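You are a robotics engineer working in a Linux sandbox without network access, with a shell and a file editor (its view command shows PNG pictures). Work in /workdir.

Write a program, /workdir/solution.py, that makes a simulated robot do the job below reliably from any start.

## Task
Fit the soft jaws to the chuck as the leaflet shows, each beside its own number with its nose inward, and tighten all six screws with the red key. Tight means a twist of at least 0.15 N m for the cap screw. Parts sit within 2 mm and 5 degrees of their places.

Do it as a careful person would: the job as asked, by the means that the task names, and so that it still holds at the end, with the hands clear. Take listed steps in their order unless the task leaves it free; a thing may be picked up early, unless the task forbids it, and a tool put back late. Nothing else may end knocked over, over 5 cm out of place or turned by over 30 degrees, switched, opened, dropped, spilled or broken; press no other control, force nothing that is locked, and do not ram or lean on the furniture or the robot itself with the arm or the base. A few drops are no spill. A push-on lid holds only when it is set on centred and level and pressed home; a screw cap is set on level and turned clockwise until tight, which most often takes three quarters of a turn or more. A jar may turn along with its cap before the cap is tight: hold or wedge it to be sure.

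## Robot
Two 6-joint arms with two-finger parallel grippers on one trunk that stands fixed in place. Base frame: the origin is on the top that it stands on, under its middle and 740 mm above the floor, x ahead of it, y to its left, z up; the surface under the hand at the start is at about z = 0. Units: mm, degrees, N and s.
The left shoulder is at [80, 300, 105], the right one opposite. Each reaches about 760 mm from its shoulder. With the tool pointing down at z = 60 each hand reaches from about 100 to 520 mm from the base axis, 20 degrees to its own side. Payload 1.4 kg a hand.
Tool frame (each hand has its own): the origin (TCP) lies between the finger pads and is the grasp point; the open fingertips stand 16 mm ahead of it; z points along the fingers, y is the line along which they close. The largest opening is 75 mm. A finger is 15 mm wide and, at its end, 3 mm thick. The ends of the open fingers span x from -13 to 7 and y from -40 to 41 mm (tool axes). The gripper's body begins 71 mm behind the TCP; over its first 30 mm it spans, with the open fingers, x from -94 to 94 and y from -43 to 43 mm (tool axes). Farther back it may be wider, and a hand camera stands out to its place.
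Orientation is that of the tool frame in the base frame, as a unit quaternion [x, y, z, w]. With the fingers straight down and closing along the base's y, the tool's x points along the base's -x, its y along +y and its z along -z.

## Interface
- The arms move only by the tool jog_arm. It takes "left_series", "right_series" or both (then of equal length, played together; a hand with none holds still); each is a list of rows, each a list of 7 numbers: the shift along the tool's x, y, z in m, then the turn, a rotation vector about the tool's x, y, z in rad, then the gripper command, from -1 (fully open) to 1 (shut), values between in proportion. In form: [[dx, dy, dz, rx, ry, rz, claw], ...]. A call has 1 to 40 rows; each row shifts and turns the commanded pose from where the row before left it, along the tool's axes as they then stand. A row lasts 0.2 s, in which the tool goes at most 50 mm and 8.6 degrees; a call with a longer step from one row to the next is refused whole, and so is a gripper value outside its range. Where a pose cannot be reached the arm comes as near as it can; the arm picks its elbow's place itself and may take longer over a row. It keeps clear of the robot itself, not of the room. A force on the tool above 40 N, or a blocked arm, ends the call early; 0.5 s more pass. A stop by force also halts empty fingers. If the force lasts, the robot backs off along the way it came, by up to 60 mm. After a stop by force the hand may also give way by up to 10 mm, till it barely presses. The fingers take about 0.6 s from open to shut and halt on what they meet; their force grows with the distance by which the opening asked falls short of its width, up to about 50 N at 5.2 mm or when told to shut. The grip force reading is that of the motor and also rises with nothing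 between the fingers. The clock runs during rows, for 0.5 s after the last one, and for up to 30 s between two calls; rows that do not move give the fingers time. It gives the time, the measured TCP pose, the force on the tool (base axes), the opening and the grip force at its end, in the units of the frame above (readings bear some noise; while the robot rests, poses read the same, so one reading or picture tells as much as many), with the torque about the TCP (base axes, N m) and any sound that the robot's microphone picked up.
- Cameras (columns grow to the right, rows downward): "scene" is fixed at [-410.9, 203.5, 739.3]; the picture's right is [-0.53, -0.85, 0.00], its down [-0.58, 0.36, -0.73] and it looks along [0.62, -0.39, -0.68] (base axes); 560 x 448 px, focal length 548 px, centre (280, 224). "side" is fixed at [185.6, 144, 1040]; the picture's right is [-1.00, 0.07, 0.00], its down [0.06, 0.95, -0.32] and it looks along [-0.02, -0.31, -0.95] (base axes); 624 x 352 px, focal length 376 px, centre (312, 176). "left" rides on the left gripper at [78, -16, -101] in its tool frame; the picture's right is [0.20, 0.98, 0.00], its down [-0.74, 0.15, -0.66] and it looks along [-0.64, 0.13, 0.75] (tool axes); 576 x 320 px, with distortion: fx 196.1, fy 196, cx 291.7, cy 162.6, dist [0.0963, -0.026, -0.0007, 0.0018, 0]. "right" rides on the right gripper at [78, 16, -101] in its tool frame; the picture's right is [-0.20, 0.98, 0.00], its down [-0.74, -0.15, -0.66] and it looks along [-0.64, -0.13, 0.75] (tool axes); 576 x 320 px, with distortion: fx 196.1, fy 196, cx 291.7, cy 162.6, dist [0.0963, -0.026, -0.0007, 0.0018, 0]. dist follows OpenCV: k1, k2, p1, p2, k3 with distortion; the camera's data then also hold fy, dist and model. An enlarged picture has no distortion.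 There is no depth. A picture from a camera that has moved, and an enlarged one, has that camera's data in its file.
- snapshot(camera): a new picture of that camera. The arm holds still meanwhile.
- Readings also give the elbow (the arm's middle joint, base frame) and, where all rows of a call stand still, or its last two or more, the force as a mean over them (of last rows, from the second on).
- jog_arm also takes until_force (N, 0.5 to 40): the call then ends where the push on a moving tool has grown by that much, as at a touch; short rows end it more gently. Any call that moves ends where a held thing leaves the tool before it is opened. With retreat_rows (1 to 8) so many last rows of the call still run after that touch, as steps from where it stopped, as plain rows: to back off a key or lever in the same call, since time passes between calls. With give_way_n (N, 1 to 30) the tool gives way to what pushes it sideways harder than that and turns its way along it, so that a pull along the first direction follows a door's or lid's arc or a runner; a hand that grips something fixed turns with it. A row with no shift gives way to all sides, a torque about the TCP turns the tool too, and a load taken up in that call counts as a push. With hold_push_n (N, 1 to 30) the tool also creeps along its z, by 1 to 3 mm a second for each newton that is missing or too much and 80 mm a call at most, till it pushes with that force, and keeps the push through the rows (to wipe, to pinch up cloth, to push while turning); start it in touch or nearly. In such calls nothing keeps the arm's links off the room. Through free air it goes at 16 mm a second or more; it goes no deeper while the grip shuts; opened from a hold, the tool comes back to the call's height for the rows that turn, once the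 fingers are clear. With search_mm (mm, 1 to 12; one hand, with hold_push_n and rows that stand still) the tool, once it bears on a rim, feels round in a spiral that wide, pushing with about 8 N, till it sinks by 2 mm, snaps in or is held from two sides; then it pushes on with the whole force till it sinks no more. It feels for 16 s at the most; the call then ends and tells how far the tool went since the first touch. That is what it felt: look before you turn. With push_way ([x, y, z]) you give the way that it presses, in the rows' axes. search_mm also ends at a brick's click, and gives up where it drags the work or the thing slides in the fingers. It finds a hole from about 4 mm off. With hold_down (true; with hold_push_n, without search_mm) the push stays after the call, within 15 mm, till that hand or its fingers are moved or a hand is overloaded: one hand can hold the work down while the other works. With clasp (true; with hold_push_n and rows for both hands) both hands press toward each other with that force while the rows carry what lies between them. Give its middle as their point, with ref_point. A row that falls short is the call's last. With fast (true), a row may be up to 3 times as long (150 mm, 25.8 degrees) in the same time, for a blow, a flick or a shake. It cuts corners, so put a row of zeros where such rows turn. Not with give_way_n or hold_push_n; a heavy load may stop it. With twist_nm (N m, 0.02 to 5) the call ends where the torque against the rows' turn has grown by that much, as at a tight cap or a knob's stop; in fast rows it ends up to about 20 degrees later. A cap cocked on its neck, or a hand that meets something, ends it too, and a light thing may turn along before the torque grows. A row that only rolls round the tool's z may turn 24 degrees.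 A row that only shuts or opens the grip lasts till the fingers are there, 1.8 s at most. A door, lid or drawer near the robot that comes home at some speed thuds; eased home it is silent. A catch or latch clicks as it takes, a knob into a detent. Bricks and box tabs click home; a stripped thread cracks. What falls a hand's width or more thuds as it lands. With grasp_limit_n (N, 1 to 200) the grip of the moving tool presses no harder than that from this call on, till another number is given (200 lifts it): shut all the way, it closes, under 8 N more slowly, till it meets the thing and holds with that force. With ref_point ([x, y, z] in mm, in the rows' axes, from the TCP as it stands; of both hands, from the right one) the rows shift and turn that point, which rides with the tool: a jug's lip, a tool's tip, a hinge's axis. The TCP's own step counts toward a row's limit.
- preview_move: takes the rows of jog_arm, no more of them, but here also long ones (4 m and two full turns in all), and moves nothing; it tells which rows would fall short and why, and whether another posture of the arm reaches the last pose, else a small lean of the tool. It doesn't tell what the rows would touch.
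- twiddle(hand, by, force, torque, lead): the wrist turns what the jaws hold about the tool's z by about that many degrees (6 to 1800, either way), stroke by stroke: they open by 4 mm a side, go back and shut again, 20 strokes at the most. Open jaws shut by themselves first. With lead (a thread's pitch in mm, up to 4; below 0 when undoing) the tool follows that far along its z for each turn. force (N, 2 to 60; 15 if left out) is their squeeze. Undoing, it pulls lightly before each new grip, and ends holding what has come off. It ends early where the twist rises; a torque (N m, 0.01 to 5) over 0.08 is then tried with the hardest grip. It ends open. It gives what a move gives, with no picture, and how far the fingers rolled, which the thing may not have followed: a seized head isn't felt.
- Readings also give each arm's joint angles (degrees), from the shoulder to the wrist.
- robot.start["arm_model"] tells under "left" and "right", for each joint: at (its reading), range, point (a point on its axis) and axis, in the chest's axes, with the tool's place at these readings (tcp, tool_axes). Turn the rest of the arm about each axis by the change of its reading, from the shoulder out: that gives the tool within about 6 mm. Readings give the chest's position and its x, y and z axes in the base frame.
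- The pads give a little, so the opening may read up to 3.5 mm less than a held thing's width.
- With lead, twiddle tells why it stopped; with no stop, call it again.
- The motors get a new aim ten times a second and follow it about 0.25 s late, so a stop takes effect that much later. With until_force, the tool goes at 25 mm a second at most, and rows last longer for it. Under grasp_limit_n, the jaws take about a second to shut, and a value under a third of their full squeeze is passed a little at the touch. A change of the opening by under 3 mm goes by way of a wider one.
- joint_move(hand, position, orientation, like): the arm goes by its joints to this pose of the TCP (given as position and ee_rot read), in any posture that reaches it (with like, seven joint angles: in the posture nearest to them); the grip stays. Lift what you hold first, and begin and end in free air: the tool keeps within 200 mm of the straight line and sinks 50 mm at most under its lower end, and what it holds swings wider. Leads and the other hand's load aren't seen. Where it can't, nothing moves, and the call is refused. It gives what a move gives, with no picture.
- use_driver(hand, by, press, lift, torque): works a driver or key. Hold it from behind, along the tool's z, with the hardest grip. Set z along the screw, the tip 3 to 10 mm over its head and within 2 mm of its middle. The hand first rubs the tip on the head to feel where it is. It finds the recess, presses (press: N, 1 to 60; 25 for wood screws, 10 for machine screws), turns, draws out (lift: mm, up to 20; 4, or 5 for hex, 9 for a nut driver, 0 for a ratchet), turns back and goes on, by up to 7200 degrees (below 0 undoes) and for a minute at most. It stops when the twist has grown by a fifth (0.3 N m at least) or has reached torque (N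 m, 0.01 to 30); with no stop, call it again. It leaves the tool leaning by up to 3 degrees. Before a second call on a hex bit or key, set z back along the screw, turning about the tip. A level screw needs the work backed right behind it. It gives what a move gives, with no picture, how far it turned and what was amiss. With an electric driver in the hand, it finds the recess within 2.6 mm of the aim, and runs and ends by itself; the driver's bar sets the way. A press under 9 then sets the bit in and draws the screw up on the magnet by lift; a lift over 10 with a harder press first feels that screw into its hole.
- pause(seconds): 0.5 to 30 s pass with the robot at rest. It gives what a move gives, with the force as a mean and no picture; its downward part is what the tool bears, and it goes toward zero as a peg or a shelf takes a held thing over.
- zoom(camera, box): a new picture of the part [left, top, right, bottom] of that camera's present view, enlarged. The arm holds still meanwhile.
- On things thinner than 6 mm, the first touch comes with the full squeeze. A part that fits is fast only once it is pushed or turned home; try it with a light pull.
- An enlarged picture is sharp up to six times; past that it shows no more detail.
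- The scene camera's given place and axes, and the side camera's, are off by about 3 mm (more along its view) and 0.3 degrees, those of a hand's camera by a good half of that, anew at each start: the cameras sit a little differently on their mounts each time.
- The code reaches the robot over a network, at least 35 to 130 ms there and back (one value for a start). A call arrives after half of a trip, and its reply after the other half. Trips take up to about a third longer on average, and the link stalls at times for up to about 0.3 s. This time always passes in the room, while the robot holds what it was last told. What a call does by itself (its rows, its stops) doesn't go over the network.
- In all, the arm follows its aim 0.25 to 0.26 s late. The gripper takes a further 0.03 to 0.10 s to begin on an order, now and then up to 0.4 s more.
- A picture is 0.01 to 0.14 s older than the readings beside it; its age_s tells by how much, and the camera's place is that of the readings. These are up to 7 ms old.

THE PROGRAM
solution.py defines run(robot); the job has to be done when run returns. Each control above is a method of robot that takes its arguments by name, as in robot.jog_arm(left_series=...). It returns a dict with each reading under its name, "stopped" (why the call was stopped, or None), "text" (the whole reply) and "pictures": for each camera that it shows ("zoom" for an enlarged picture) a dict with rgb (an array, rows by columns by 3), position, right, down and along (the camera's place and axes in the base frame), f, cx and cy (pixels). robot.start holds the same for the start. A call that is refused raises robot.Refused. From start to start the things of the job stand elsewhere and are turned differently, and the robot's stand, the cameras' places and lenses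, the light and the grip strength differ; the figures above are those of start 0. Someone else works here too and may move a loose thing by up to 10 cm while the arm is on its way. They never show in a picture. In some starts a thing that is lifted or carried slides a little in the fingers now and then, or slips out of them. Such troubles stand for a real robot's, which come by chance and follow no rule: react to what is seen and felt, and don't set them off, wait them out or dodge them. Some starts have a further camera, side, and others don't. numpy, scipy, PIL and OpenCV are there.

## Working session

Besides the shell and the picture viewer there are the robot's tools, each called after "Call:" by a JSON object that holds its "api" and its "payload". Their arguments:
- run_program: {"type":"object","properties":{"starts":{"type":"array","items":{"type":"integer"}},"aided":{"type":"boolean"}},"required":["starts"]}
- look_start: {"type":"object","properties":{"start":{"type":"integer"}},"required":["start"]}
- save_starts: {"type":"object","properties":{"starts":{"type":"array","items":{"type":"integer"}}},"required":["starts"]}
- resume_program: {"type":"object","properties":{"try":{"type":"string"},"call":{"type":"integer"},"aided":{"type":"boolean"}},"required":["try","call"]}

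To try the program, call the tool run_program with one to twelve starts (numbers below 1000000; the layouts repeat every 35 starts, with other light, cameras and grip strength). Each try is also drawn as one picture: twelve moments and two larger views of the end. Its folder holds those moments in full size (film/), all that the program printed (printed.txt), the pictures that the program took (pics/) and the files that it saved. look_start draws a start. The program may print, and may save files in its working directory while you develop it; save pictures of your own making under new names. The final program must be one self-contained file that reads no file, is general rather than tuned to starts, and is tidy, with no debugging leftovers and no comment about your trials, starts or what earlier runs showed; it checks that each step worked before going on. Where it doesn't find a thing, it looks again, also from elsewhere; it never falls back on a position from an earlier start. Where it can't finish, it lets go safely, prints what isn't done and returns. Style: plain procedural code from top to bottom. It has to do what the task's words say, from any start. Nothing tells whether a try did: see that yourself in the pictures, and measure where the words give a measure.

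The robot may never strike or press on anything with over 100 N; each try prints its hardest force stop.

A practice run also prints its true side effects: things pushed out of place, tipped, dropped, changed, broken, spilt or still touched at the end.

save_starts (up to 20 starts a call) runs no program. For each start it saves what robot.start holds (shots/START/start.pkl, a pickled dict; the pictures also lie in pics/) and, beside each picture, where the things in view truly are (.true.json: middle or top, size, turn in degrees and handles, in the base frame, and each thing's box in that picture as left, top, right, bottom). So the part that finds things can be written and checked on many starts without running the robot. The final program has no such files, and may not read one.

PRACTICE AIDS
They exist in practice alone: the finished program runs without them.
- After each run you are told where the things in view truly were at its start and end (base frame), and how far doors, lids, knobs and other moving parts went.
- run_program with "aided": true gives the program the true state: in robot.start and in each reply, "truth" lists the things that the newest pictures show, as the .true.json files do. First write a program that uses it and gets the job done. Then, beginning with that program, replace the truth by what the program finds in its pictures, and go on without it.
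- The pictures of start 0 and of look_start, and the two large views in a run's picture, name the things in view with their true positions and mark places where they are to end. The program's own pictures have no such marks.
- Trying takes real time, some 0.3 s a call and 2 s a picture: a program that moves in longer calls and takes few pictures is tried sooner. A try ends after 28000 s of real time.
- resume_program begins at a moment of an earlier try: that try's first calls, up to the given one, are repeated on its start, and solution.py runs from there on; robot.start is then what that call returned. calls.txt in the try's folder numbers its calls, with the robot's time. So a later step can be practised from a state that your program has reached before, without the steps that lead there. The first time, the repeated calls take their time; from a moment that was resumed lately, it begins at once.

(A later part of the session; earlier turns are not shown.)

```bash
cd /workdir; cat dev/m3.py dev/m4.py
```

```text
from m2 import *

# ---------------------------------------------------------------- the things of the job
# Each thing has an outline for the cameras and solids (frame, half sides, corner radius) for the planner.

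CHUCK_TOP, SEAT, HOLE = 55.5, 6.5, 13.
SCREW, SHANK, KEY = 35., 27., 110.
PLATE, BLOCK = 6., 20.
BLOCK_HOLES = np.c_[tuple(grid((-45, 0, 45), (-25, 25), (BLOCK,)))]
RED, TAN = HUES[0], (.8, .2, -1)


def solid(middle, half, radius=0., R=np.eye(3)):
    return frame(middle, R), np.array(half, float), radius


def post(radius, low, high):
    return solid((0, 0, (low + high) / 2), (radius, radius, (high - low) / 2), radius)


def rod(a, b, radius):
    way = unit(b - a)
    side = unit(np.cross(way, [.3, .9, .1]))
    return solid((a + b) / 2, (radius, radius, np.linalg.norm(b - a) / 2 + radius / 2), radius, np.c_[side, np.cross(way, side), way])


def make_chuck(pose):
    rows, solids = [], [post(82.5, -CHUCK_TOP, 0), solid((0, 0, PLATE / 2 - CHUCK_TOP), (95, 95, PLATE / 2))]
    for k in range(3):
        rows += [patch(polar(62, 30 + 120 * k), (10, 0, 0), (0, 9, 0), HUES[k]), ring(polar(58, 78 + 120 * k), 7.5, DARK),
                 ring((0, 0, -.8), 82.5, ANY, 14, 120 * k + 14, 120 * k + 106)]
        rows += [ring(polar(r, 120 * k, 8), 3.45, DARK, 10) for r in (42, 68)]
        solids.append(solid(polar(55, 120 * k, 4), (28, 13, 4), 0, spin(2, 120 * k * DEG)))
    return Bag(kind="chuck", pose=pose, outline=np.vstack(rows), solids=solids)


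def seat_of(chuck, k):
    return chuck.pose @ flat(*polar(55, 120 * k, SEAT), 120 * k + 180)


def make_jaw(k, pose):
    """Its origin lies under the middle between the holes; x points to the nose."""
    rows = [ring((x, 0, 30), 8, ANY, 16) for x in (-HOLE, HOLE)]
    rows += [patch((0, 0, 30), (4.8, 0, 0), (0, 9.9, 0), HUES[k]), patch((3.4, 0, 30), (29.6, 0, 0), (0, 13.1, 0), ANY, 8, (1, 2, 3)),
             patch((-26.1, 0, 17.3), (0, -12, 0), (0, 0, 11.8), HUES[k]), segment((43, -5, 24.5), (43, 5, 24.5), (1, 0, 0), ANY, 3, UP)]
    for s in (-1, 1):
        rows += [patch((0, s * 13.1, 16.5), (-s * 9, 0, 0), (0, 0, 8.9), HUES[k], 5),
                 segment((-26, s * 13.1, .6), (25, s * 13.1, .6), -UP, ANY, 6, (0, s, 0)),
                 segment((-26.1, s * 13.1, 4), (-26.1, s * 13.1, 30), (-1, 0, 0), ANY, 5, (0, s, 0)),
                 segment((33, s * 13.1, 24.5), (43, s * 5, 24.5), (.6, s * .8, 0), ANY, 4, UP),
                 segment((33, s * 13.1, 4), (43, s * 5, 4), -UP, ANY, 4, (.6, s * .8, 0))]
    return Bag(kind="jaw", number=k, pose=pose, placed=False, outline=np.vstack(rows), solids=[solid((3.5, 0, 15), (29.5, 13, 15)), solid((34, 0, 14.5), (9, 9, 10.5), 5)])


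def screw_outline(sunk, eye):
    """A screw with its tip at the origin, of which the lowest part may be out of sight."""
    shank = drum(eye, 4., sunk, SHANK, DARK, 14, (sunk == 0, 0), .4)
    head = drum(eye, 6.5, SHANK, SCREW, DARK, 5, (1, 1), .15)
    return np.vstack([unless_overlapped(shank, eye, in_drum(7, SHANK - .5, SCREW)), unless_overlapped(head, eye, in_drum(4.5, 0, SHANK - 1))])


def make_screw(pose, sunk=0.):
    return Bag(kind="screw", pose=pose, sunk=sunk, placed=False, outline=partial(screw_outline, sunk), solids=[post(4, 0, SHANK), post(6.5, SHANK, SCREW)])


def key_outline(sunk, eye):
    """The key with its tip at the origin and its handle along x. Drawn out, it shows only the near end of its handle."""
    middle, half = np.array([0, 0, KEY - 9.7]), np.array([40, 8.8, 9.7])

    def in_handle(P):
        return (np.abs(P - middle) < half).all(-1)
    handle = unless_overlapped(rounded_box(eye, middle, half, 4.8, RED, (14, 6, 6)), eye, in_drum(7.5, 79.5, 90))
    return np.vstack([handle if sunk else handle[handle[:, 0] < -18],
                      unless_overlapped(drum(eye, 7, 79.5, 90, RED, 5, (1, 0), .3), eye, in_handle),
                      unless_overlapped(barrel(eye, 3.3, sunk, 79, ANY, 24), eye, lambda P: in_handle(P) | in_drum(7.5, 79.5, 92)(P))])


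def make_key(pose, sunk=0.):
    return Bag(kind="key", pose=pose, outline=partial(key_outline, sunk), solids=[post(3.5, 0, 80), post(7, 80, 92), solid((0, 0, KEY - 10), (40, 9, 10))])


def make_holder(key):
    return Bag(kind="holder", pose=key.pose @ frame(-10 * UP), solids=[solid((0, 0, 22), (24, 24, 23))])


def make_block(pose):
    """The wooden block with six holes for screws."""
    rows = [patch((0, 0, BLOCK), (70, 0, 0), (0, 50, 0), ANY, 12)] + [ring(hole, 4.5, DARK, 8) for hole in BLOCK_HOLES]
    return Bag(kind="block", pose=pose, outline=np.vstack(rows), solids=[solid((0, 0, BLOCK / 2), (70, 50, BLOCK / 2))])


def make_leaflet(pose, berth):
    """A folded card that stands like a roof; its ridge runs along x."""
    return Bag(kind="leaflet", pose=pose, berth=berth, solids=[solid((0, s * 38, 130), (218, 10, 143), 0, spin(0, s * 20 * DEG)) for s in (-1, 1)])


def corners(thing, pose=None):
    """Points whose hull holds the thing."""
    points = []
    for T, half, radius in thing.solids:
        a, z = grid(np.arange(22.5, 360, 45) * DEG, (-half[2], half[2]))
        out = np.c_[np.cos(a), np.sin(a)]
        points.append(apply(T, np.c_[np.sign(out) * (half[:2] - radius) + 1.08 * radius * out, z]))
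    return apply(thing.pose if pose is None else pose, np.vstack(points))


def middle_of(thing):
    points = corners(thing, np.eye(4))
    return apply(thing.pose, (points.min(0) + points.max(0)) / 2)


def cover_thing(picture, thing, margin=2.):
    for part in thing.solids:
        cover(picture, corners(Bag(pose=thing.pose, solids=[part])), margin * picture.f / 150)


def view(arm, points, pad=8, hide=()):
    """An enlarged picture of these points, with the hand, its load and the given things masked."""
    picture = prepare(look(arm, points, pad), arm.mount)
    for thing in hide:
        cover_thing(picture, thing)
    return picture


def outline_points(thing):
    return apply(thing.pose, thing.outline[:, :3]) if thing.kind == "chuck" else corners(thing)


# ---------------------------------------------------------------- calibration
# The joints read a few degrees off. Sightings of one fixed thing from many sides tell by how much.

def note_sighting(arm, picture, found):
    seen = inverse(picture.pose) @ found.pose
    tool = inverse(arm.mount @ seen)
    lever = np.block([[tool[:3, :3], np.cross(tool[:3, 3], tool[:3, :3].T).T], [np.zeros((3, 3)), tool[:3, :3]]])
    scatter = 2 * np.linalg.inv(found.information) + lever @ np.diag([.4 ** 2] * 3 + [(.15 * DEG) ** 2] * 3) @ lever.T
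    arm.samples.append((picture.q, seen, np.linalg.inv(np.linalg.cholesky(scatter))))


def calibrate(arm, thing, height):
    q, seen, whiten = (np.array(a) for a in zip(*arm.samples))
    x, y = thing.pose[:2, 3]
    guess = flat(x, y, height, yaw_of(thing.pose))
    spread = np.array([.3, 1, 1.5, 3, 3, 3, .01, .3, .3, .7, .7, .01, 2, 2, 2, .3, .3, .3, 50, 50, 5, 20])

    def misses(v, lenience):
        arm.bias, arm.sag = v[:6] * DEG, v[6:12] * DEG
        arm.mount = arm.stated_mount @ nudge(np.r_[v[12:15], v[15:18] * DEG])
        thing.pose, arm.lift = guess @ flat(v[18], v[19], 0, v[21]), v[20]
        D = inverse(true_pose(arm, q) @ arm.mount @ seen) @ thing.pose
        e = np.einsum("nij,nj->ni", whiten, np.c_[D[:, :3, 3], turn_of(D[:, :3, :3])])
        size = np.linalg.norm(e, axis=1, keepdims=True)
        return np.r_[(e / np.sqrt(1 + lenience * size ** 2)).ravel(), v / spread]
    v = np.zeros(len(spread))
    for lenience in (0, 1 / 36):
        v = least_squares(misses, v, x_scale=spread, max_nfev=20, args=(lenience,)).x
    return np.sqrt(np.mean(misses(v, lenience)[:6 * len(q)] ** 2))
from m3 import *

# ---------------------------------------------------------------- keeping clear


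def hand_beads(arm, gap):
    """Balls (x, y, z, radius) that fill the hand, in the tool's frame."""
    beads = []
    for z, back in ((15.5, -6), (11, -12), (6, -18), (0, -25), (-8, -35), (-17, -47), (-27, -60), (-38, -92)):
        r = 1.5 + (15.5 - z) * .16
        beads += [(x, s * (gap / 2 + r), z, r) for s in (-1, 1) for x in np.linspace(back + r, 6.5 - r, 3 + (back < -20) + (back < -50))]
    wide = max(43, gap / 2 + 24) - 15
    beads += [(x, y, -61, 17) for x, y in zip(*grid(np.linspace(-82, -7, 4), np.linspace(-wide, wide, 4)))]
    beads += [(-44, 0, z, 36) for z in (-100, -135, -170)]
    eye = arm.stated_mount[:3, 3]
    return np.array(beads + [(*(eye + [7, 0, -4]), 24), (45, eye[1], -112, 16), (12, eye[1] / 2, -112, 18)])


def thing_beads(thing, pose):
    beads = []
    for T, half, _ in thing.solids:
        axis, r = np.argmax(half), np.sort(half)[1]
        along = np.linspace(r - half[axis], half[axis] - r, int(half[axis] / max(r, 5)) + 2)
        beads.append(np.c_[apply(pose @ T, along[:, None] * np.eye(3)[axis]), np.full(len(along), r)])
    return np.vstack(beads)


def distance(points, things):
    """From each point to the nearest of these things, up to 100 mm."""
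    flat_points = points.reshape(-1, 3)
    nearest = np.full(len(flat_points), 100.)
    for thing in things:
        hull = corners(thing)
        near = np.nonzero(((flat_points > hull.min(0) - 100) & (flat_points < hull.max(0) + 100)).all(1))[0]
        for T, half, radius in thing.solids:
            p = np.abs(apply(inverse(thing.pose @ T), flat_points[near])) - half
            a, b = p[:, 0] + radius, p[:, 1] + radius
            side = np.hypot(np.maximum(a, 0), np.maximum(b, 0)) + np.minimum(np.maximum(a, b), 0) - radius
            d = np.hypot(np.maximum(side, 0), np.maximum(p[:, 2], 0)) + np.minimum(np.maximum(side, p[:, 2]), 0)
            nearest[near] = np.minimum(nearest[near], d - getattr(thing, "berth", 0))
    return nearest.reshape(points.shape[:-1])


def arm_beads(arm, q):
    """Balls along the links behind the hand, in the room."""
    T, shoulder, elbow, hinge, wrist, _ = forward(arm, q + arm.bias, True)
    places = [wrist, hinge] + [hinge + (elbow - hinge) * k / 4 for k in range(1, 5)] + [(elbow + shoulder) / 2]
    return np.stack(places, -2), np.array([42, 45, 40, 40, 40, 48, 45])


def arm_as_thing(arm):
    T, shoulder, elbow, hinge, wrist, _ = forward(arm, arm.q + arm.bias, True)
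    hand = (T @ frame((0, 0, -90)), np.array([100., 65, 108]), 0.)
    return Bag(kind="arm", pose=np.eye(4), berth=25, solids=[rod(np.r_[arm.base, 0], shoulder, 50), rod(shoulder, elbow, 45), rod(elbow, hinge, 45), rod(hinge, wrist, 45), hand])


def make_mast():
    """The post that stands between the arms."""
    foot = np.array([-6., 0, 0])
    return Bag(kind="mast", pose=np.eye(4), berth=12, solids=[solid(foot + [0, 0, 35], (50, 50, 35), 50), rod(foot + [0, 0, 60], foot + [-115, 0, 480], 26)])


def clearance(arm, q, gap=None, skip=(), load=True, floor=0.):
    """Room in mm between the arm at each of these joint readings and everything known."""
    q = np.atleast_2d(q)
    beads = hand_beads(arm, arm.gap if gap is None else gap)
    if arm.held and load:
        beads = np.vstack([beads, thing_beads(arm.held, arm.grip)])
    links, radii = arm_beads(arm, q)
    points = np.concatenate([apply(true_pose(arm, q), beads[:, :3]), links], 1)
    things = [t for t in arm.things if t is not arm.held and not any(t is s for s in skip)] + [arm_as_thing(arm.other)]
    own = np.hypot(np.linalg.norm(points[..., :2] - arm.base, axis=-1), np.maximum(points[..., 2] - arm.height, 0)) - 60
    own[:, len(beads):] = 200
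    return (np.minimum(np.minimum(distance(points, things), points[..., 2] - floor), own) - np.r_[beads[:, 3], radii]).min(1)


def rate(arm, poses, gap=None, skip=(), load=True, floor=0.):
    """For each pose, the degrees to the joints' limits and the room around the arm (-99: out of reach)."""
    q = joints_for(arm, poses)
    spare = np.where(np.linalg.norm((true_pose(arm, q) - poses)[:, :3, 3], axis=1) < 1, room(q), -99)
    free = np.full(len(q), -99.)
    if (spare > 0).any():
        free[spare > 0] = clearance(arm, q[spare > 0], gap, skip, load, floor)
    return spare, free


def span(a, b):
    return np.abs((a - b) * [2.5, 2.5, 2, 1.2, 1, .8]).max(-1) / DEG


def way_is_free(arm, a, b, margin, ends):
    """Near its ends a way need not be roomier than they are."""
    n = int(span(a, b) / 4) + 2
    s = np.linspace(0, 1, n + 1)[1:-1]
    need = np.minimum(margin, np.minimum(ends[0] - 2 + .2 * s * span(a, b), ends[1] - 2 + .2 * (1 - s) * span(a, b)))
    return (clearance(arm, a + s[:, None] * (b - a), floor=arm.floor) >= need).all()


def route(arm, goal, margin=22):
    """Joint aims that lead from here to the goal without touching anything."""
    ends = np.array([arm.q, goal])
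    free = clearance(arm, ends, floor=arm.floor)
    if way_is_free(arm, arm.q, goal, margin, free):
        return [goal]
    rng = np.random.default_rng(0)
    T = true_pose(arm, ends)
    raised = np.concatenate([frame(rng.normal(0, 12, (40, 3)) + rng.uniform(15, 130, (40, 1)) * UP) @ t for t in T])
    mixed = ends[0] + rng.uniform(-.1, 1.1, (220, 1)) * (ends[1] - ends[0]) + rng.normal(0, [15, 20, 20, 25, 15, 20], (220, 6)) * DEG
    nodes = np.clip(np.vstack([joints_for(arm, raised), mixed - [0, 15 * DEG, 0, 0, 0, 0]]), LOW + DEG, HIGH - DEG)
    nodes = nodes[clearance(arm, nodes, floor=arm.floor) > margin + 3]
    nodes = nodes[np.argsort(span(nodes, ends[0]) + span(nodes, ends[1]))][:110]
    outward, inward = [], []
    for node in nodes:
        leaves, arrives = (way_is_free(arm, ends[k], node, margin, (free[k], 99)) for k in (0, 1))
        if leaves and arrives:
            return [node, goal]
        for a, b in [(node, b) for b in inward[:6] if leaves] + [(a, node) for a in outward[:6] if arrives]:
            if way_is_free(arm, a, b, margin, (99, 99)):
                return [a, b, goal]
        outward, inward = outward + [node] * int(leaves), inward + [node] * int(arrives)
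    if margin > 8:
        return route(arm, goal, margin / 2)
    raise Trouble("no free way for the " + arm.hand + " arm")


# ---------------------------------------------------------------- moving


def eased(start, aims, pace):
    """The way through these aims in steps of about pace degrees that begin and end gently."""
    path = np.array([start] + list(aims))
    along = np.r_[0, np.cumsum(span(path[1:], path[:-1]) + 1e-6)]
    n = int(along[-1] / pace) + 3
    steps = np.minimum(np.minimum(np.arange(1, n + 1), np.arange(n, 0, -1)) / 2.5, 1)
    at = np.union1d(np.cumsum(steps) / steps.sum() * along[-1] * (1 - 1e-9), along[1:-1])
    return np.stack([np.interp(at, along, path[:, j]) for j in range(6)], 1)


def heed(arm, share):
    """In free air the readings show how far the arm's aim has crept from where it is thought to be."""
    arm.aim = arm.aim + share * (arm.q + arm.way * SLACK - arm.aim)


def travel(arm, T):
    goal = np.clip(joints_for(arm, T), LOW, HIGH)
    for _ in range(3):
        stop = play(arm, eased(arm.aim, route(arm, goal), 9 if arm.held else 12))
        if not stop:
            return heed(arm, .7)
        dbg("travel stopped:", stop)
    raise Trouble("the " + arm.hand + " arm is blocked: " + stop)


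def line(arm, A, B, step):
    """Joint readings along the straight way from A to B, about step mm or degrees apart."""
    v = between(A, B)
    n = int(np.ceil(max(np.linalg.norm(v[:3]), np.linalg.norm(v[3:]) / DEG, 1e-3) / step))
    return joints_for(arm, np.array([A @ nudge(v * k / n) for k in range(1, n + 1)]))


def levers(arm, q, point):
    """How a point of the tool moves (mm) and turns (rad) per radian of each joint."""
    T, moved = true_pose(arm, q), true_pose(arm, q + 1e-5 * np.eye(6))
    return np.c_[apply(moved, np.array([point], float))[:, 0] - apply(T, point), turn_of(moved[:, :3, :3] @ T[:3, :3].T)].T / 1e-5


def pressing(arm, q, point):
    """The change of aim, a millimetre deep, that pushes this point of the tool straight down."""
    rise = levers(arm, q, point)[2]
    return -rise * GIVE / (rise ** 2 @ GIVE)


def with_lead(arm, path):
    """Aims that run ahead of the path by as much as the joints' friction holds them back."""
    aims, way, last = [], arm.way, arm.aim - arm.way * SLACK
    for q in path:
        way, last = np.clip(way + (q - last) / (.5 * SLACK), -1, 1), q
        aims.append(np.clip(q + way * SLACK, LOW - DEG, HIGH + DEG))
    return aims, way


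def aimed_pose(arm):
    return true_pose(arm, arm.aim - arm.way * SLACK)


def follow(arm, path, **options):
    aims, way = with_lead(arm, path)
    stop = play(arm, aims, **options)
    arm.way = 0 * way if stop else way
    return stop


def glide(arm, T, step=8., **options):
    return follow(arm, line(arm, aimed_pose(arm), T, step), **options)


def settle(arm, T, point=(0, 0, 0), within=.8, tries=5):
    """Shake the joints free of their friction until this point of the tool rests where T puts it."""
    goal = joints_for(arm, T)
    for k in range(tries):
        play(arm, [goal + a * SLACK for a in (1.8, -1.6, 1.3, -1.1, .9, -.7, 0)])
        arm.way = np.zeros(6)
        miss = apply(true_pose(arm), point) - apply(T, point)
        if np.linalg.norm(miss * [1, 1, .4]) < within:
            break
        heed(arm, .7 if k == 0 else .4)
    return miss


def set_gap(arm, gap, **options):
    arm.claw = float(np.clip(1 - gap / 37.5, -1, 1))
    return play(arm, [arm.aim] * 2, **options)
```

```bash
cd /workdir; cat dev/m5.py dev/m6.py
```

```text
from m4 import *

# ---------------------------------------------------------------- looking round


def wide_view(arm):
    return prepare(look(arm, box=[0, 0, *arm.size]), arm.mount)


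def peaks(picture, colour, sigma, least, most=12):
    """Pixels of small patches that stand out in this colour, strongest first."""
    plane = picture.rgb.astype("f4") @ np.array(colour, "f4")
    if colour is DARK:
        plane = -60 * np.log(15 - plane)
    blob = cv2.GaussianBlur(plane, (0, 0), sigma) - cv2.GaussianBlur(plane, (0, 0), 3 * sigma)
    blob[picture.hidden > 0] = 0
    width = 2 * int(2.5 * sigma) + 1
    v, u = np.nonzero((blob >= cv2.dilate(blob, np.ones((width, width)))) & (blob > least))
    order = np.argsort(-blob[v, u])[:most]
    return np.c_[u, v][order].astype(float)


def spot_chuck(picture):
    """The best place for the chuck that pairs of coloured labels suggest: (score, pose)."""
    chuck, best = make_chuck(np.eye(4)), (0., None)
    labels = [polar(62, 30 + 120 * k) for k in range(3)]
    spots = [at_height(picture, peaks(picture, HUES[k], 2.5, 14, 8), CHUCK_TOP) for k in range(3)]
    for k in range(3):
        known = labels[(k + 1) % 3] - labels[k]
        for a in spots[k]:
            for b in spots[(k + 1) % 3]:
                if abs(np.linalg.norm(b - a) / np.linalg.norm(known) - 1) < .25 and np.linalg.norm(a - picture.pose[:3, 3]) < 520:
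                    yaw = (np.arctan2(*(b - a)[1::-1]) - np.arctan2(*known[1::-1])) / DEG
                    T = flat(*(a + b) / 2, yaw) @ frame(-labels[k] - known / 2)
                    found = fit([picture], T, chuck.outline, (20, 20, 20, 4, 4, 6), reaches=(6, 4, 2.5, 2))
                    if found.count > best[0]:
                        best = found.count, found.pose
    return best


def table_map(pictures, middle, half, step, z=0.):
    """The pictures laid on a level plane: their colours (NaN where unseen) and the plane's points."""
    axis = np.arange(-half, half + 1, step)
    points = np.stack([*np.meshgrid(middle[0] + axis, middle[1] + axis), np.full((len(axis),) * 2, z)], -1)
    layers = []
    for picture in pictures:
        X = apply(inverse(picture.pose), points)
        layers.append(np.where(in_sight(picture, X)[..., None], sample(blurred(picture, 1.), pixels(picture, X)), np.nan))
    return np.array(layers), points


def spot_leaflet(pictures, chuck):
    """The card's foot is a long straight border between the table and white paper behind it."""
    layers, points = table_map(pictures, chuck.pose[:2, 3], 480, 4.)
    white, n = layers.min(-1), len(points)
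    seen = np.isfinite(white)
    white = (np.nansum(white, 0) / np.maximum(seen.sum(0), 1)).astype("f4")
    planes = np.dstack([white, seen.any(0).astype("f4")])
    best = (0., None)
    for yaw in range(0, 360, 2):
        M = cv2.getRotationMatrix2D(((n - 1) / 2,) * 2, yaw, 1)
        turned = cv2.warpAffine(planes, M, (n, n))

        def mean(width, dx, dy):
            box = np.roll(cv2.blur(turned, (width, 4)), (-dy, -dx), (0, 1))
            return box[..., 0] / np.maximum(box[..., 1], .01), box[..., 1]
        (paper, a), (table, b) = mean(105, 0, 3), mean(105, 0, -2)
        score = (paper - table) * np.minimum(np.minimum(a, b) / .7, 1)
        for side in (-1, 1):
            (inner, a), (outer, b) = mean(5, side * 49, 3), mean(5, side * 57, 3)
            score += .2 * (inner - outer) * np.minimum(a, b)
        score[:n // 2 + 20] = score[n // 2 + 70:] = 0
        v, u = np.unravel_index(np.argmax(score), score.shape)
        if score[v, u] > best[0]:
            best = score[v, u], flat(*chuck.pose[:2, 3], 0, yaw) @ frame((4 * (u - (n - 1) / 2), 4 * (v - (n - 1) / 2) + 96, 0))
    return best


def lookout(arm, heading, radius=180.):
    return frame(np.r_[arm.base, 0] + polar(radius, heading, 195), facing(heading, radius / 9 - 12))


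def bearing_of(arm, point):
    return np.arctan2(*(np.asarray(point)[:2] - arm.base)[::-1]) / DEG


def of_kind(arm, *kinds):
    return [t for t in arm.things if t.kind in kinds]


def locate(picture, thing, poses, reach, spread, level=True):
    """Search for the thing within reach (mm) of these poses, then fit it. spread as for fit."""
    scale = picture.f / np.linalg.norm(poses[0][:3, 3] - picture.pose[:3, 3])
    score, T = slide(picture, poses, thing.outline, reach * scale, level or None)
    coarse = max(4., reach * scale / 6)
    found = fit([picture], T, thing.outline, spread, reaches=(coarse, (coarse + 3) / 2, 3, 2.5, 2.5))
    found.score = score
    return found


def viewpoints(arm, point, spot, yaws, tilts, leans, margin):
    """Free poses from which the point lies at that spot of the tool's frame, with their joint readings."""
    yaw, tilt, lean = grid(bearing_of(arm, point) + np.array(yaws), tilts, leans)
    R = facing(yaw, tilt, lean)
    poses = frame(point - R @ np.array(spot, float), R)
    spare, free = rate(arm, poses, floor=arm.floor)
    poses = poses[(spare > 3) & (free > margin)]
    return poses, joints_for(arm, poses)


def spread_out(arm, poses, q, count):
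    """That many of the poses, as unlike as can be, in an order that keeps the way short."""
    chosen = [np.argmin(span(q, arm.q))]
    while len(chosen) < min(count, len(q)):
        chosen.append(np.argmax(np.min([np.linalg.norm((q - q[k]) * [1, 1.5, 1.5, 1, 1.2, .7], axis=1) for k in chosen], 0)))
    here, order = arm.q, []
    while chosen:
        order.append(chosen.pop(np.argmin(span(q[chosen], here))))
        here = q[order[-1]]
    return poses[order]


def sight(arm, thing, reach, hide=()):
    """Look at a thing that stands about where it is thought to be. Returns the picture and the fit."""
    picture = view(arm, outline_points(thing), 4 + reach, hide)
    return picture, locate(picture, thing, [thing.pose], reach, (reach, reach, reach, 4, 4, 5), False)


def calibrate_on(arm, thing, height, spot, count):
    point = apply(thing.pose, (0, 0, 0 if thing.kind == "chuck" else 20))
    poses, q = viewpoints(arm, point, spot, range(-105, 106, 15), (-10, 0, 10, 20, 30, 40, 50), (-25, -12, 0, 12, 25), 12)
    if len(poses) == 0:
        raise Trouble("no place to look at the " + thing.kind + " from")
    for T in spread_out(arm, poses, q, count):
        travel(arm, T)
        picture, found = sight(arm, thing, 14)
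        dbg("cal", round(found.share, 2), found.count, between(thing.pose, found.pose)[:3], arm.q / DEG)
        if found.share > .55 and found.count > 70:
            note_sighting(arm, picture, found)
            misfit = calibrate(arm, thing, height)
    dbg("calibrated", misfit, arm.bias / DEG, arm.sag / DEG, between(arm.stated_mount, arm.mount) / [1, 1, 1, DEG, DEG, DEG], thing.pose[:3, 3], yaw_of(thing.pose))


def find_chuck(arm):
    """Sweep the table with the hand's camera; find the chuck and the leaflet, and calibrate on the chuck."""
    here, pictures, chuck = true_pose(arm), [], None
    bearing, radius = bearing_of(arm, here[:3, 3]), np.linalg.norm(here[:2, 3] - arm.base)
    raised = frame(np.r_[arm.base, 0] + polar(radius - 15, bearing, max(here[2, 3], 150)), facing(bearing, 10))
    play(arm, eased(arm.aim, np.clip(joints_for(arm, np.array([raised, lookout(arm, bearing)])), LOW, HIGH), 12))
    for heading in (-45, -15, 10, 35, 60, 85):
        play(arm, eased(arm.aim, [joints_for(arm, lookout(arm, heading))], 12))
        pictures.append(wide_view(arm))
        count, T = spot_chuck(pictures[-1])
        if count > 130:
            chuck = make_chuck(T)
            picture, found = sight(arm, chuck, 5)
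            note_sighting(arm, picture, found)
    if chuck is None:
        raise Trouble("the chuck isn't found")
    calibrate(arm, chuck, CHUCK_TOP)
    leaflet = make_leaflet(np.eye(4), 25)
    arm.things += [chuck, leaflet]
    for berth in (25, 8):
        for picture in pictures:
            picture.pose = true_pose(arm, picture.q) @ arm.mount
        leaflet.pose, leaflet.berth = spot_leaflet(pictures, chuck)[1], berth
        dbg("leaflet", leaflet.pose[:2, 3], yaw_of(leaflet.pose))
        if berth == 25:
            calibrate_on(arm, chuck, CHUCK_TOP, (25, 0, 105), 9)
    return chuck


def park(arm):
    """Fold the arm away to its own side."""
    for heading in (55, 75, 35):
        try:
            return travel(arm, lookout(arm, heading if arm.hand == "left" else -heading, 170))
        except Trouble as trouble:
            dbg("park", trouble)


def behind(picture, points, things):
    """Which of these points are hidden by the things."""
    eye = picture.pose[:3, 3]
    return distance(points[:, None] + np.linspace(0, 1, 80)[:, None] * (eye - points[:, None]), things).min(1) < 0


def suspects(arm, picture, spots, height, far, screens):
    """The points at this height which these pixels show, unless too far off or behind things of those kinds."""
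    points = at_height(picture, spots, height)
    points = points[np.linalg.norm(points - picture.pose[:3, 3], axis=1) < far]
    return points[~behind(picture, points, of_kind(arm, "mast", "leaflet", *screens))] if len(points) else points


def box_about(point, half, low=0, high=0):
    return point + np.c_[tuple(grid((-half, half), (-half, half), (low, high)))]


def hue_number(colour):
    """Which of the three label colours this is most like."""
    tint = colour - colour.mean(-1, keepdims=True)
    return np.argmax(tint @ unit(np.array([[1, -.42, -.58], [.55, .4, -.95], [-1, .1, .9]])).T, -1)


def spot_jaw(arm, picture, k):
    """Enlarge each patch of this jaw's colour until one proves to be the jaw."""
    spots = peaks(picture, HUES[k], 2., 9, 14)
    spots = spots[hue_number(blurred(picture, 1.)[spots[:, 1].astype(int), spots[:, 0].astype(int)]) == k]
    for point in suspects(arm, picture, spots, 22, 560, ("chuck", "block", "key", "holder", "jaw"))[:3]:
        close, jaw = view(arm, box_about(point, 55), 2), make_jaw(k, np.eye(4))
        found = locate(close, jaw, [flat(*point[:2], 0, yaw) for yaw in range(0, 360, 12)], 26, (20, 20, 10, 3, 3, 10))
        label = sample(blurred(close, 1.), project(close, apply(found.pose, np.c_[tuple(grid((-3, 3), (-8, 8), (30,)))]))[None])
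        dbg("jaw?", k, point, round(found.score, 2), round(found.share, 2), found.count, found.pose[:3, 3], round(yaw_of(found.pose)))
        if found.share > .62 and found.count > 45 and hue_number(label[0].mean(0)) == k:
            jaw.pose = found.pose
            return arm.things.append(jaw)


def spot_jaws(arm, picture):
    for k in {0, 1, 2} - {jaw.number for jaw in of_kind(arm, "jaw")}:
        spot_jaw(arm, picture, k)
    return len(of_kind(arm, "jaw")) == 3


def spot_key(arm, picture):
    """Enlarge each red patch until one proves to be the key's handle, standing in its holder."""
    for point in suspects(arm, picture, peaks(picture, RED, 4., 8, 8), KEY, 750, ("chuck", "jaw"))[:3]:
        close, key, bearing = view(arm, box_about(point, 50, -80, 15), 2), make_key(np.eye(4), 36), bearing_of(arm, point)
        found = locate(close, key, [flat(*point[:2], 10, bearing + yaw) for yaw in range(-84, 90, 12)], 35, (30, 30, 3, 1.5, 1.5, 10))
        dbg("key?", point, round(found.score, 2), round(found.share, 2), found.count, found.pose[:3, 3], round(yaw_of(found.pose)))
        if found.share > .6 and found.count > 35:
            key.pose = found.pose
            arm.things[:] = [t for t in arm.things if t.kind != "holder"] + [key, make_holder(key)]
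            return True
    return False


def spot_block(arm, picture):
    for point in suspects(arm, picture, peaks(picture, TAN, 11., 12, 4), BLOCK, 600, ("chuck", "jaw", "key", "holder"))[:2]:
        close, block = view(arm, box_about(point, 90), 2), make_block(np.eye(4))
        found = locate(close, block, [flat(*point[:2], 0, yaw) for yaw in range(0, 180, 6)], 40, (30, 30, 4, 2, 2, 10))
        dbg("block?", point, round(found.score, 2), round(found.share, 2), found.count, found.pose[:3, 3], round(yaw_of(found.pose)))
        if found.share > .5 and found.count > 40:
            block.pose = found.pose
            return arm.things.append(block)


def rests(arm, point):
    """The ways in which a screw can stand, lean or lie about this point."""
    screws, ground = [], [0.]
    for chuck in of_kind(arm, "chuck"):
        out = np.abs(apply(inverse(chuck.pose), point)[:2]).max() - 95
        ground = [0.] * int(out > -12) + [PLATE] * int(out < 12)
    for block in of_kind(arm, "block"):
        local = apply(inverse(block.pose), point)[:2]
        out = np.abs(local) - (70, 50)
        if np.linalg.norm(BLOCK_HOLES[:, :2] - local, axis=1).min() < 24:
            screws.append(make_screw(frame([*point[:2], PLATE]), BLOCK - PLATE))
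        if abs(out.max()) < 28:
            ways = [yaw_of(block.pose) + (180 * (local[k] > 0), 270 - 180 * (local[k] < 0))[k] for k in (0, 1) if abs(out[k]) < 28]
            screws += [make_screw(flat(*point[:2], 16.5, way + more) @ frame(R=spin(1, 35 * DEG)) @ frame(-17.5 * UP)) for way in ways for more in (-20, 0, 20)]
        ground = ground * int(out.max() > -20) + [BLOCK] * int(out.max() < 5)
    for z in ground:
        screws += [make_screw(frame([*point[:2], z]))] * int(z < BLOCK)
        screws += [make_screw(flat(*point[:2], z + 5.4, yaw) @ frame(R=spin(1, 84 * DEG)) @ frame(-17.5 * UP)) for yaw in range(0, 360, 15)]
    return screws


def darkness(picture, screw):
    """How bright the brighter parts of the screw's axis are, against what lies beside it."""
    rows, _, u, normal = lay_outline(picture, screw.pose, screw.outline)
    axis = project(picture, apply(screw.pose, np.linspace(screw.sunk + 3, SCREW - 3, 12)[:, None] * UP))
    inside, beside = (sample(blurred(picture, 1.5), p[None])[0].mean(1) for p in (axis, u + 5 * normal))
    return np.percentile(inside, 80) / np.median(beside) if len(u) else 9.


def make_out_screw(arm, pictures, point, reach):
    """The screw, standing, leaning or lying, that best explains these pictures of the point, if any does."""
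    best = (0., None, None)
    for screw in rests(arm, point):
        scores, poses = zip(*[slide(p, [screw.pose], screw.outline, reach * p.f / np.linalg.norm(point - p.pose[:3, 3]), True) for p in pictures])
        score = np.mean(scores) + .06 * (screw.pose[2, 2] > .99) - .01 * np.linalg.norm((poses[0] - poses[-1])[:3, 3])
        if score > best[0]:
            best = score, screw, poses[-1]
    score, screw, pose = best
    if screw:
        found = locate(pictures[-1], screw, [pose], 2, (1.5, 1.5, 1.5, 1, 1, 1) if pose[2, 2] > .99 else (1.5, 1.5, 1.5, 6, 3, 1))
        screw.pose = found.pose
        dbg("screw?", point, "score %.2f share %.2f n %d dark %.2f tilt %.0f sunk %d" % (score, found.share, found.count, darkness(pictures[-1], screw), np.arccos(min(1, screw.pose[2, 2])) / DEG, screw.sunk), middle_of(screw))
        if found.share > .65 and found.count > 25 and darkness(pictures[-1], screw) < .6:
            return screw


def spot_screws(arm, picture):
    """Enlarge each dark patch of about a screw's size."""
    for point in suspects(arm, picture, peaks(picture, DARK, 2.2, 14, 30), 20, 560, ("jaw", "key", "holder")):
        known = [Bag(pose=s.pose, solids=s.solids, berth=7) for s in of_kind(arm, "screw")]
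        bodies = [Bag(pose=c.pose, solids=c.solids[:1]) for c in of_kind(arm, "chuck")]
        if len(known) < 6 and np.linalg.norm(point[:2] - arm.base) > 110 and not behind(picture, point[None], known + bodies)[0]:
            screw = make_out_screw(arm, [view(arm, box_about(point, 28), 2)], point, 14)
            if screw and distance(middle_of(screw), known) > 0:
                arm.things.append(screw)
    return len(of_kind(arm, "screw")) == 6


def spot_tools(arm, picture):
    if not of_kind(arm, "key"):
        spot_key(arm, picture)
    if not of_kind(arm, "block"):
        spot_block(arm, picture)
    return bool(of_kind(arm, "key") and of_kind(arm, "block"))


def survey(arm, heading, spotter, stops):
    """Look round from up to so many places, those toward the heading first, till the spotter has all it seeks."""
    turns, radius = grid(range(-150, 151, 25), (180, 315))
    order = [k for k in np.argsort(np.abs(turns + 1) + radius / 9) if abs(heading + turns[k]) < 130]
    poses = np.array([lookout(arm, heading + turns[k], radius[k]) for k in order])
    spare, free = rate(arm, poses, 75, floor=arm.floor)
    for T in poses[(spare > 0) & (free > 15)][:stops]:
        travel(arm, T)
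        if arm.gap < 70:
            set_gap(arm, 75)
        dbg("lookout", arm.hand, T[:3, 3], spotter.__name__)
        if spotter(arm, wide_view(arm)):
            return True
    return False
from m5 import *

# ---------------------------------------------------------------- holding things


def rate_stack(arm, poses, heights, gap, skip):
    """The least joint room and clearance over these heights above the poses."""
    ratings = np.array([rate(arm, shifted(poses, h * UP), gap, skip, False) for h in heights])
    return ratings[:, 0].min(0), ratings[:, 1].min(0)


def merit(spare, free, enough=(12, 10)):
    return np.where((spare > 1.5) & (free > 1), np.minimum(spare / enough[0], 1) + np.minimum(free / enough[1], 1), -9)


def held_pose(arm):
    return true_pose(arm) @ arm.grip


def check_grip(arm, reach, spread, vague=np.zeros(6)):
    """Measure how the thing lies in the hand. Changes within vague (mm, degrees) are beyond what a picture tells."""
    thing = arm.held
    thing.pose = held_pose(arm)
    picture = prepare(look(arm, corners(thing), 8), None if thing.kind == "key" else arm.mount)
    found = locate(picture, thing, [thing.pose], reach, spread, False)
    dbg("in hand", round(found.share, 2), found.count, between(thing.pose, found.pose) / D6, found.doubt, "gap", arm.gap)
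    if found.share > .55:
        change, vague = between(thing.pose, found.pose), np.array(vague) * [1, 1, 1, DEG, DEG, DEG]
        arm.grip = arm.grip @ nudge(change - np.clip(change, -vague, vague))
    return found.share > .55


def close_on(arm, thing, pose, widths):
    """Shut the fingers on a thing that stands at this pose; their opening tells whether they have it."""
    before = arm.gap
    set_gap(arm, 0)
    dbg("grasp", thing.kind, arm.gap, arm.reading[arm.hand + "_grip_force"])
    if not widths[0] < arm.gap < widths[1]:
        set_gap(arm, before)
        glide(arm, shifted(aimed_pose(arm) @ frame((0, 0, -30)), 15 * UP))
        lose(arm, thing, "wasn't caught")
    arm.held, arm.grip, thing.width = thing, inverse(true_pose(arm)) @ pose, min(arm.gap, widths[0] + 3)


def let_go(arm, gap):
    arm.held.pose = held_pose(arm)
    arm.held = None
    set_gap(arm, gap)


def tip_of(arm):
    return held_pose(arm)[:3, 3]


def held_yaw(arm, near):
    return near + wrap(yaw_of(held_pose(arm)) - near)


def station(place, yaw, push=0., lean=0., roll=0.):
    """A pose for the held thing, with the millimetres by which to push on it there."""
    return frame(place, spin(2, yaw * DEG) @ spin(1, lean * DEG) @ spin(0, roll * DEG)), push


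def steer(arm, stations, **options):
    poses, pushes = zip(*stations)
    path = joints_for(arm, np.array(poses) @ inverse(arm.grip))
    if room(path).min() < -2.5:
        raise Trouble("the " + arm.held.kind + " can't be brought there")
    return follow(arm, [q + push * pressing(arm, q, arm.grip[:3, 3]) if push else q for q, push in zip(path, pushes)], **options)


def swing(place, start, end, pace, push=0.):
    return [station(place, yaw, push) for yaw in np.linspace(start, end, int(np.ceil(abs(end - start) / pace + .01)) + 1)[1:]]


def straight(arm, level, yaw, step=4.):
    """Stations straight up or down from where the tip is."""
    tip = tip_of(arm)
    return [station([*tip[:2], z], yaw) for z in np.linspace(tip[2], level, int(abs(level - tip[2]) / step) + 2)[1:]]


def feel_in(arm, mouth, yaw, reach):
    """Rub the tip over the mouth of a hole, in a rosette, till it has dropped in."""
    steer(arm, [station(mouth + z * UP, yaw, push) for z, push in ((3, 0), (1, 1), (0, 4), (0, 8), (0, 8))])
    for k in range(7):
        tip = tip_of(arm)
        dbg("   feel", k, tip - mouth)
        if tip[2] < mouth[2] - 3.5:
            steer(arm, [station([*tip[:2], mouth[2] - z], yaw, 6) for z in (2, 4, 6, 7)])
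            dbg("   deeper", tip_of(arm) - mouth)
            if tip_of(arm)[2] < mouth[2] - 8:
                return True
        if k < 6:
            phase = 30 * np.arange(18 * k + 1, 18 * k + 19)
            steer(arm, [station(mouth + polar(reach * (1 + k / 8) * np.sin(a * DEG), a / 4.6), yaw, 8) for a in phase])
    return False
```

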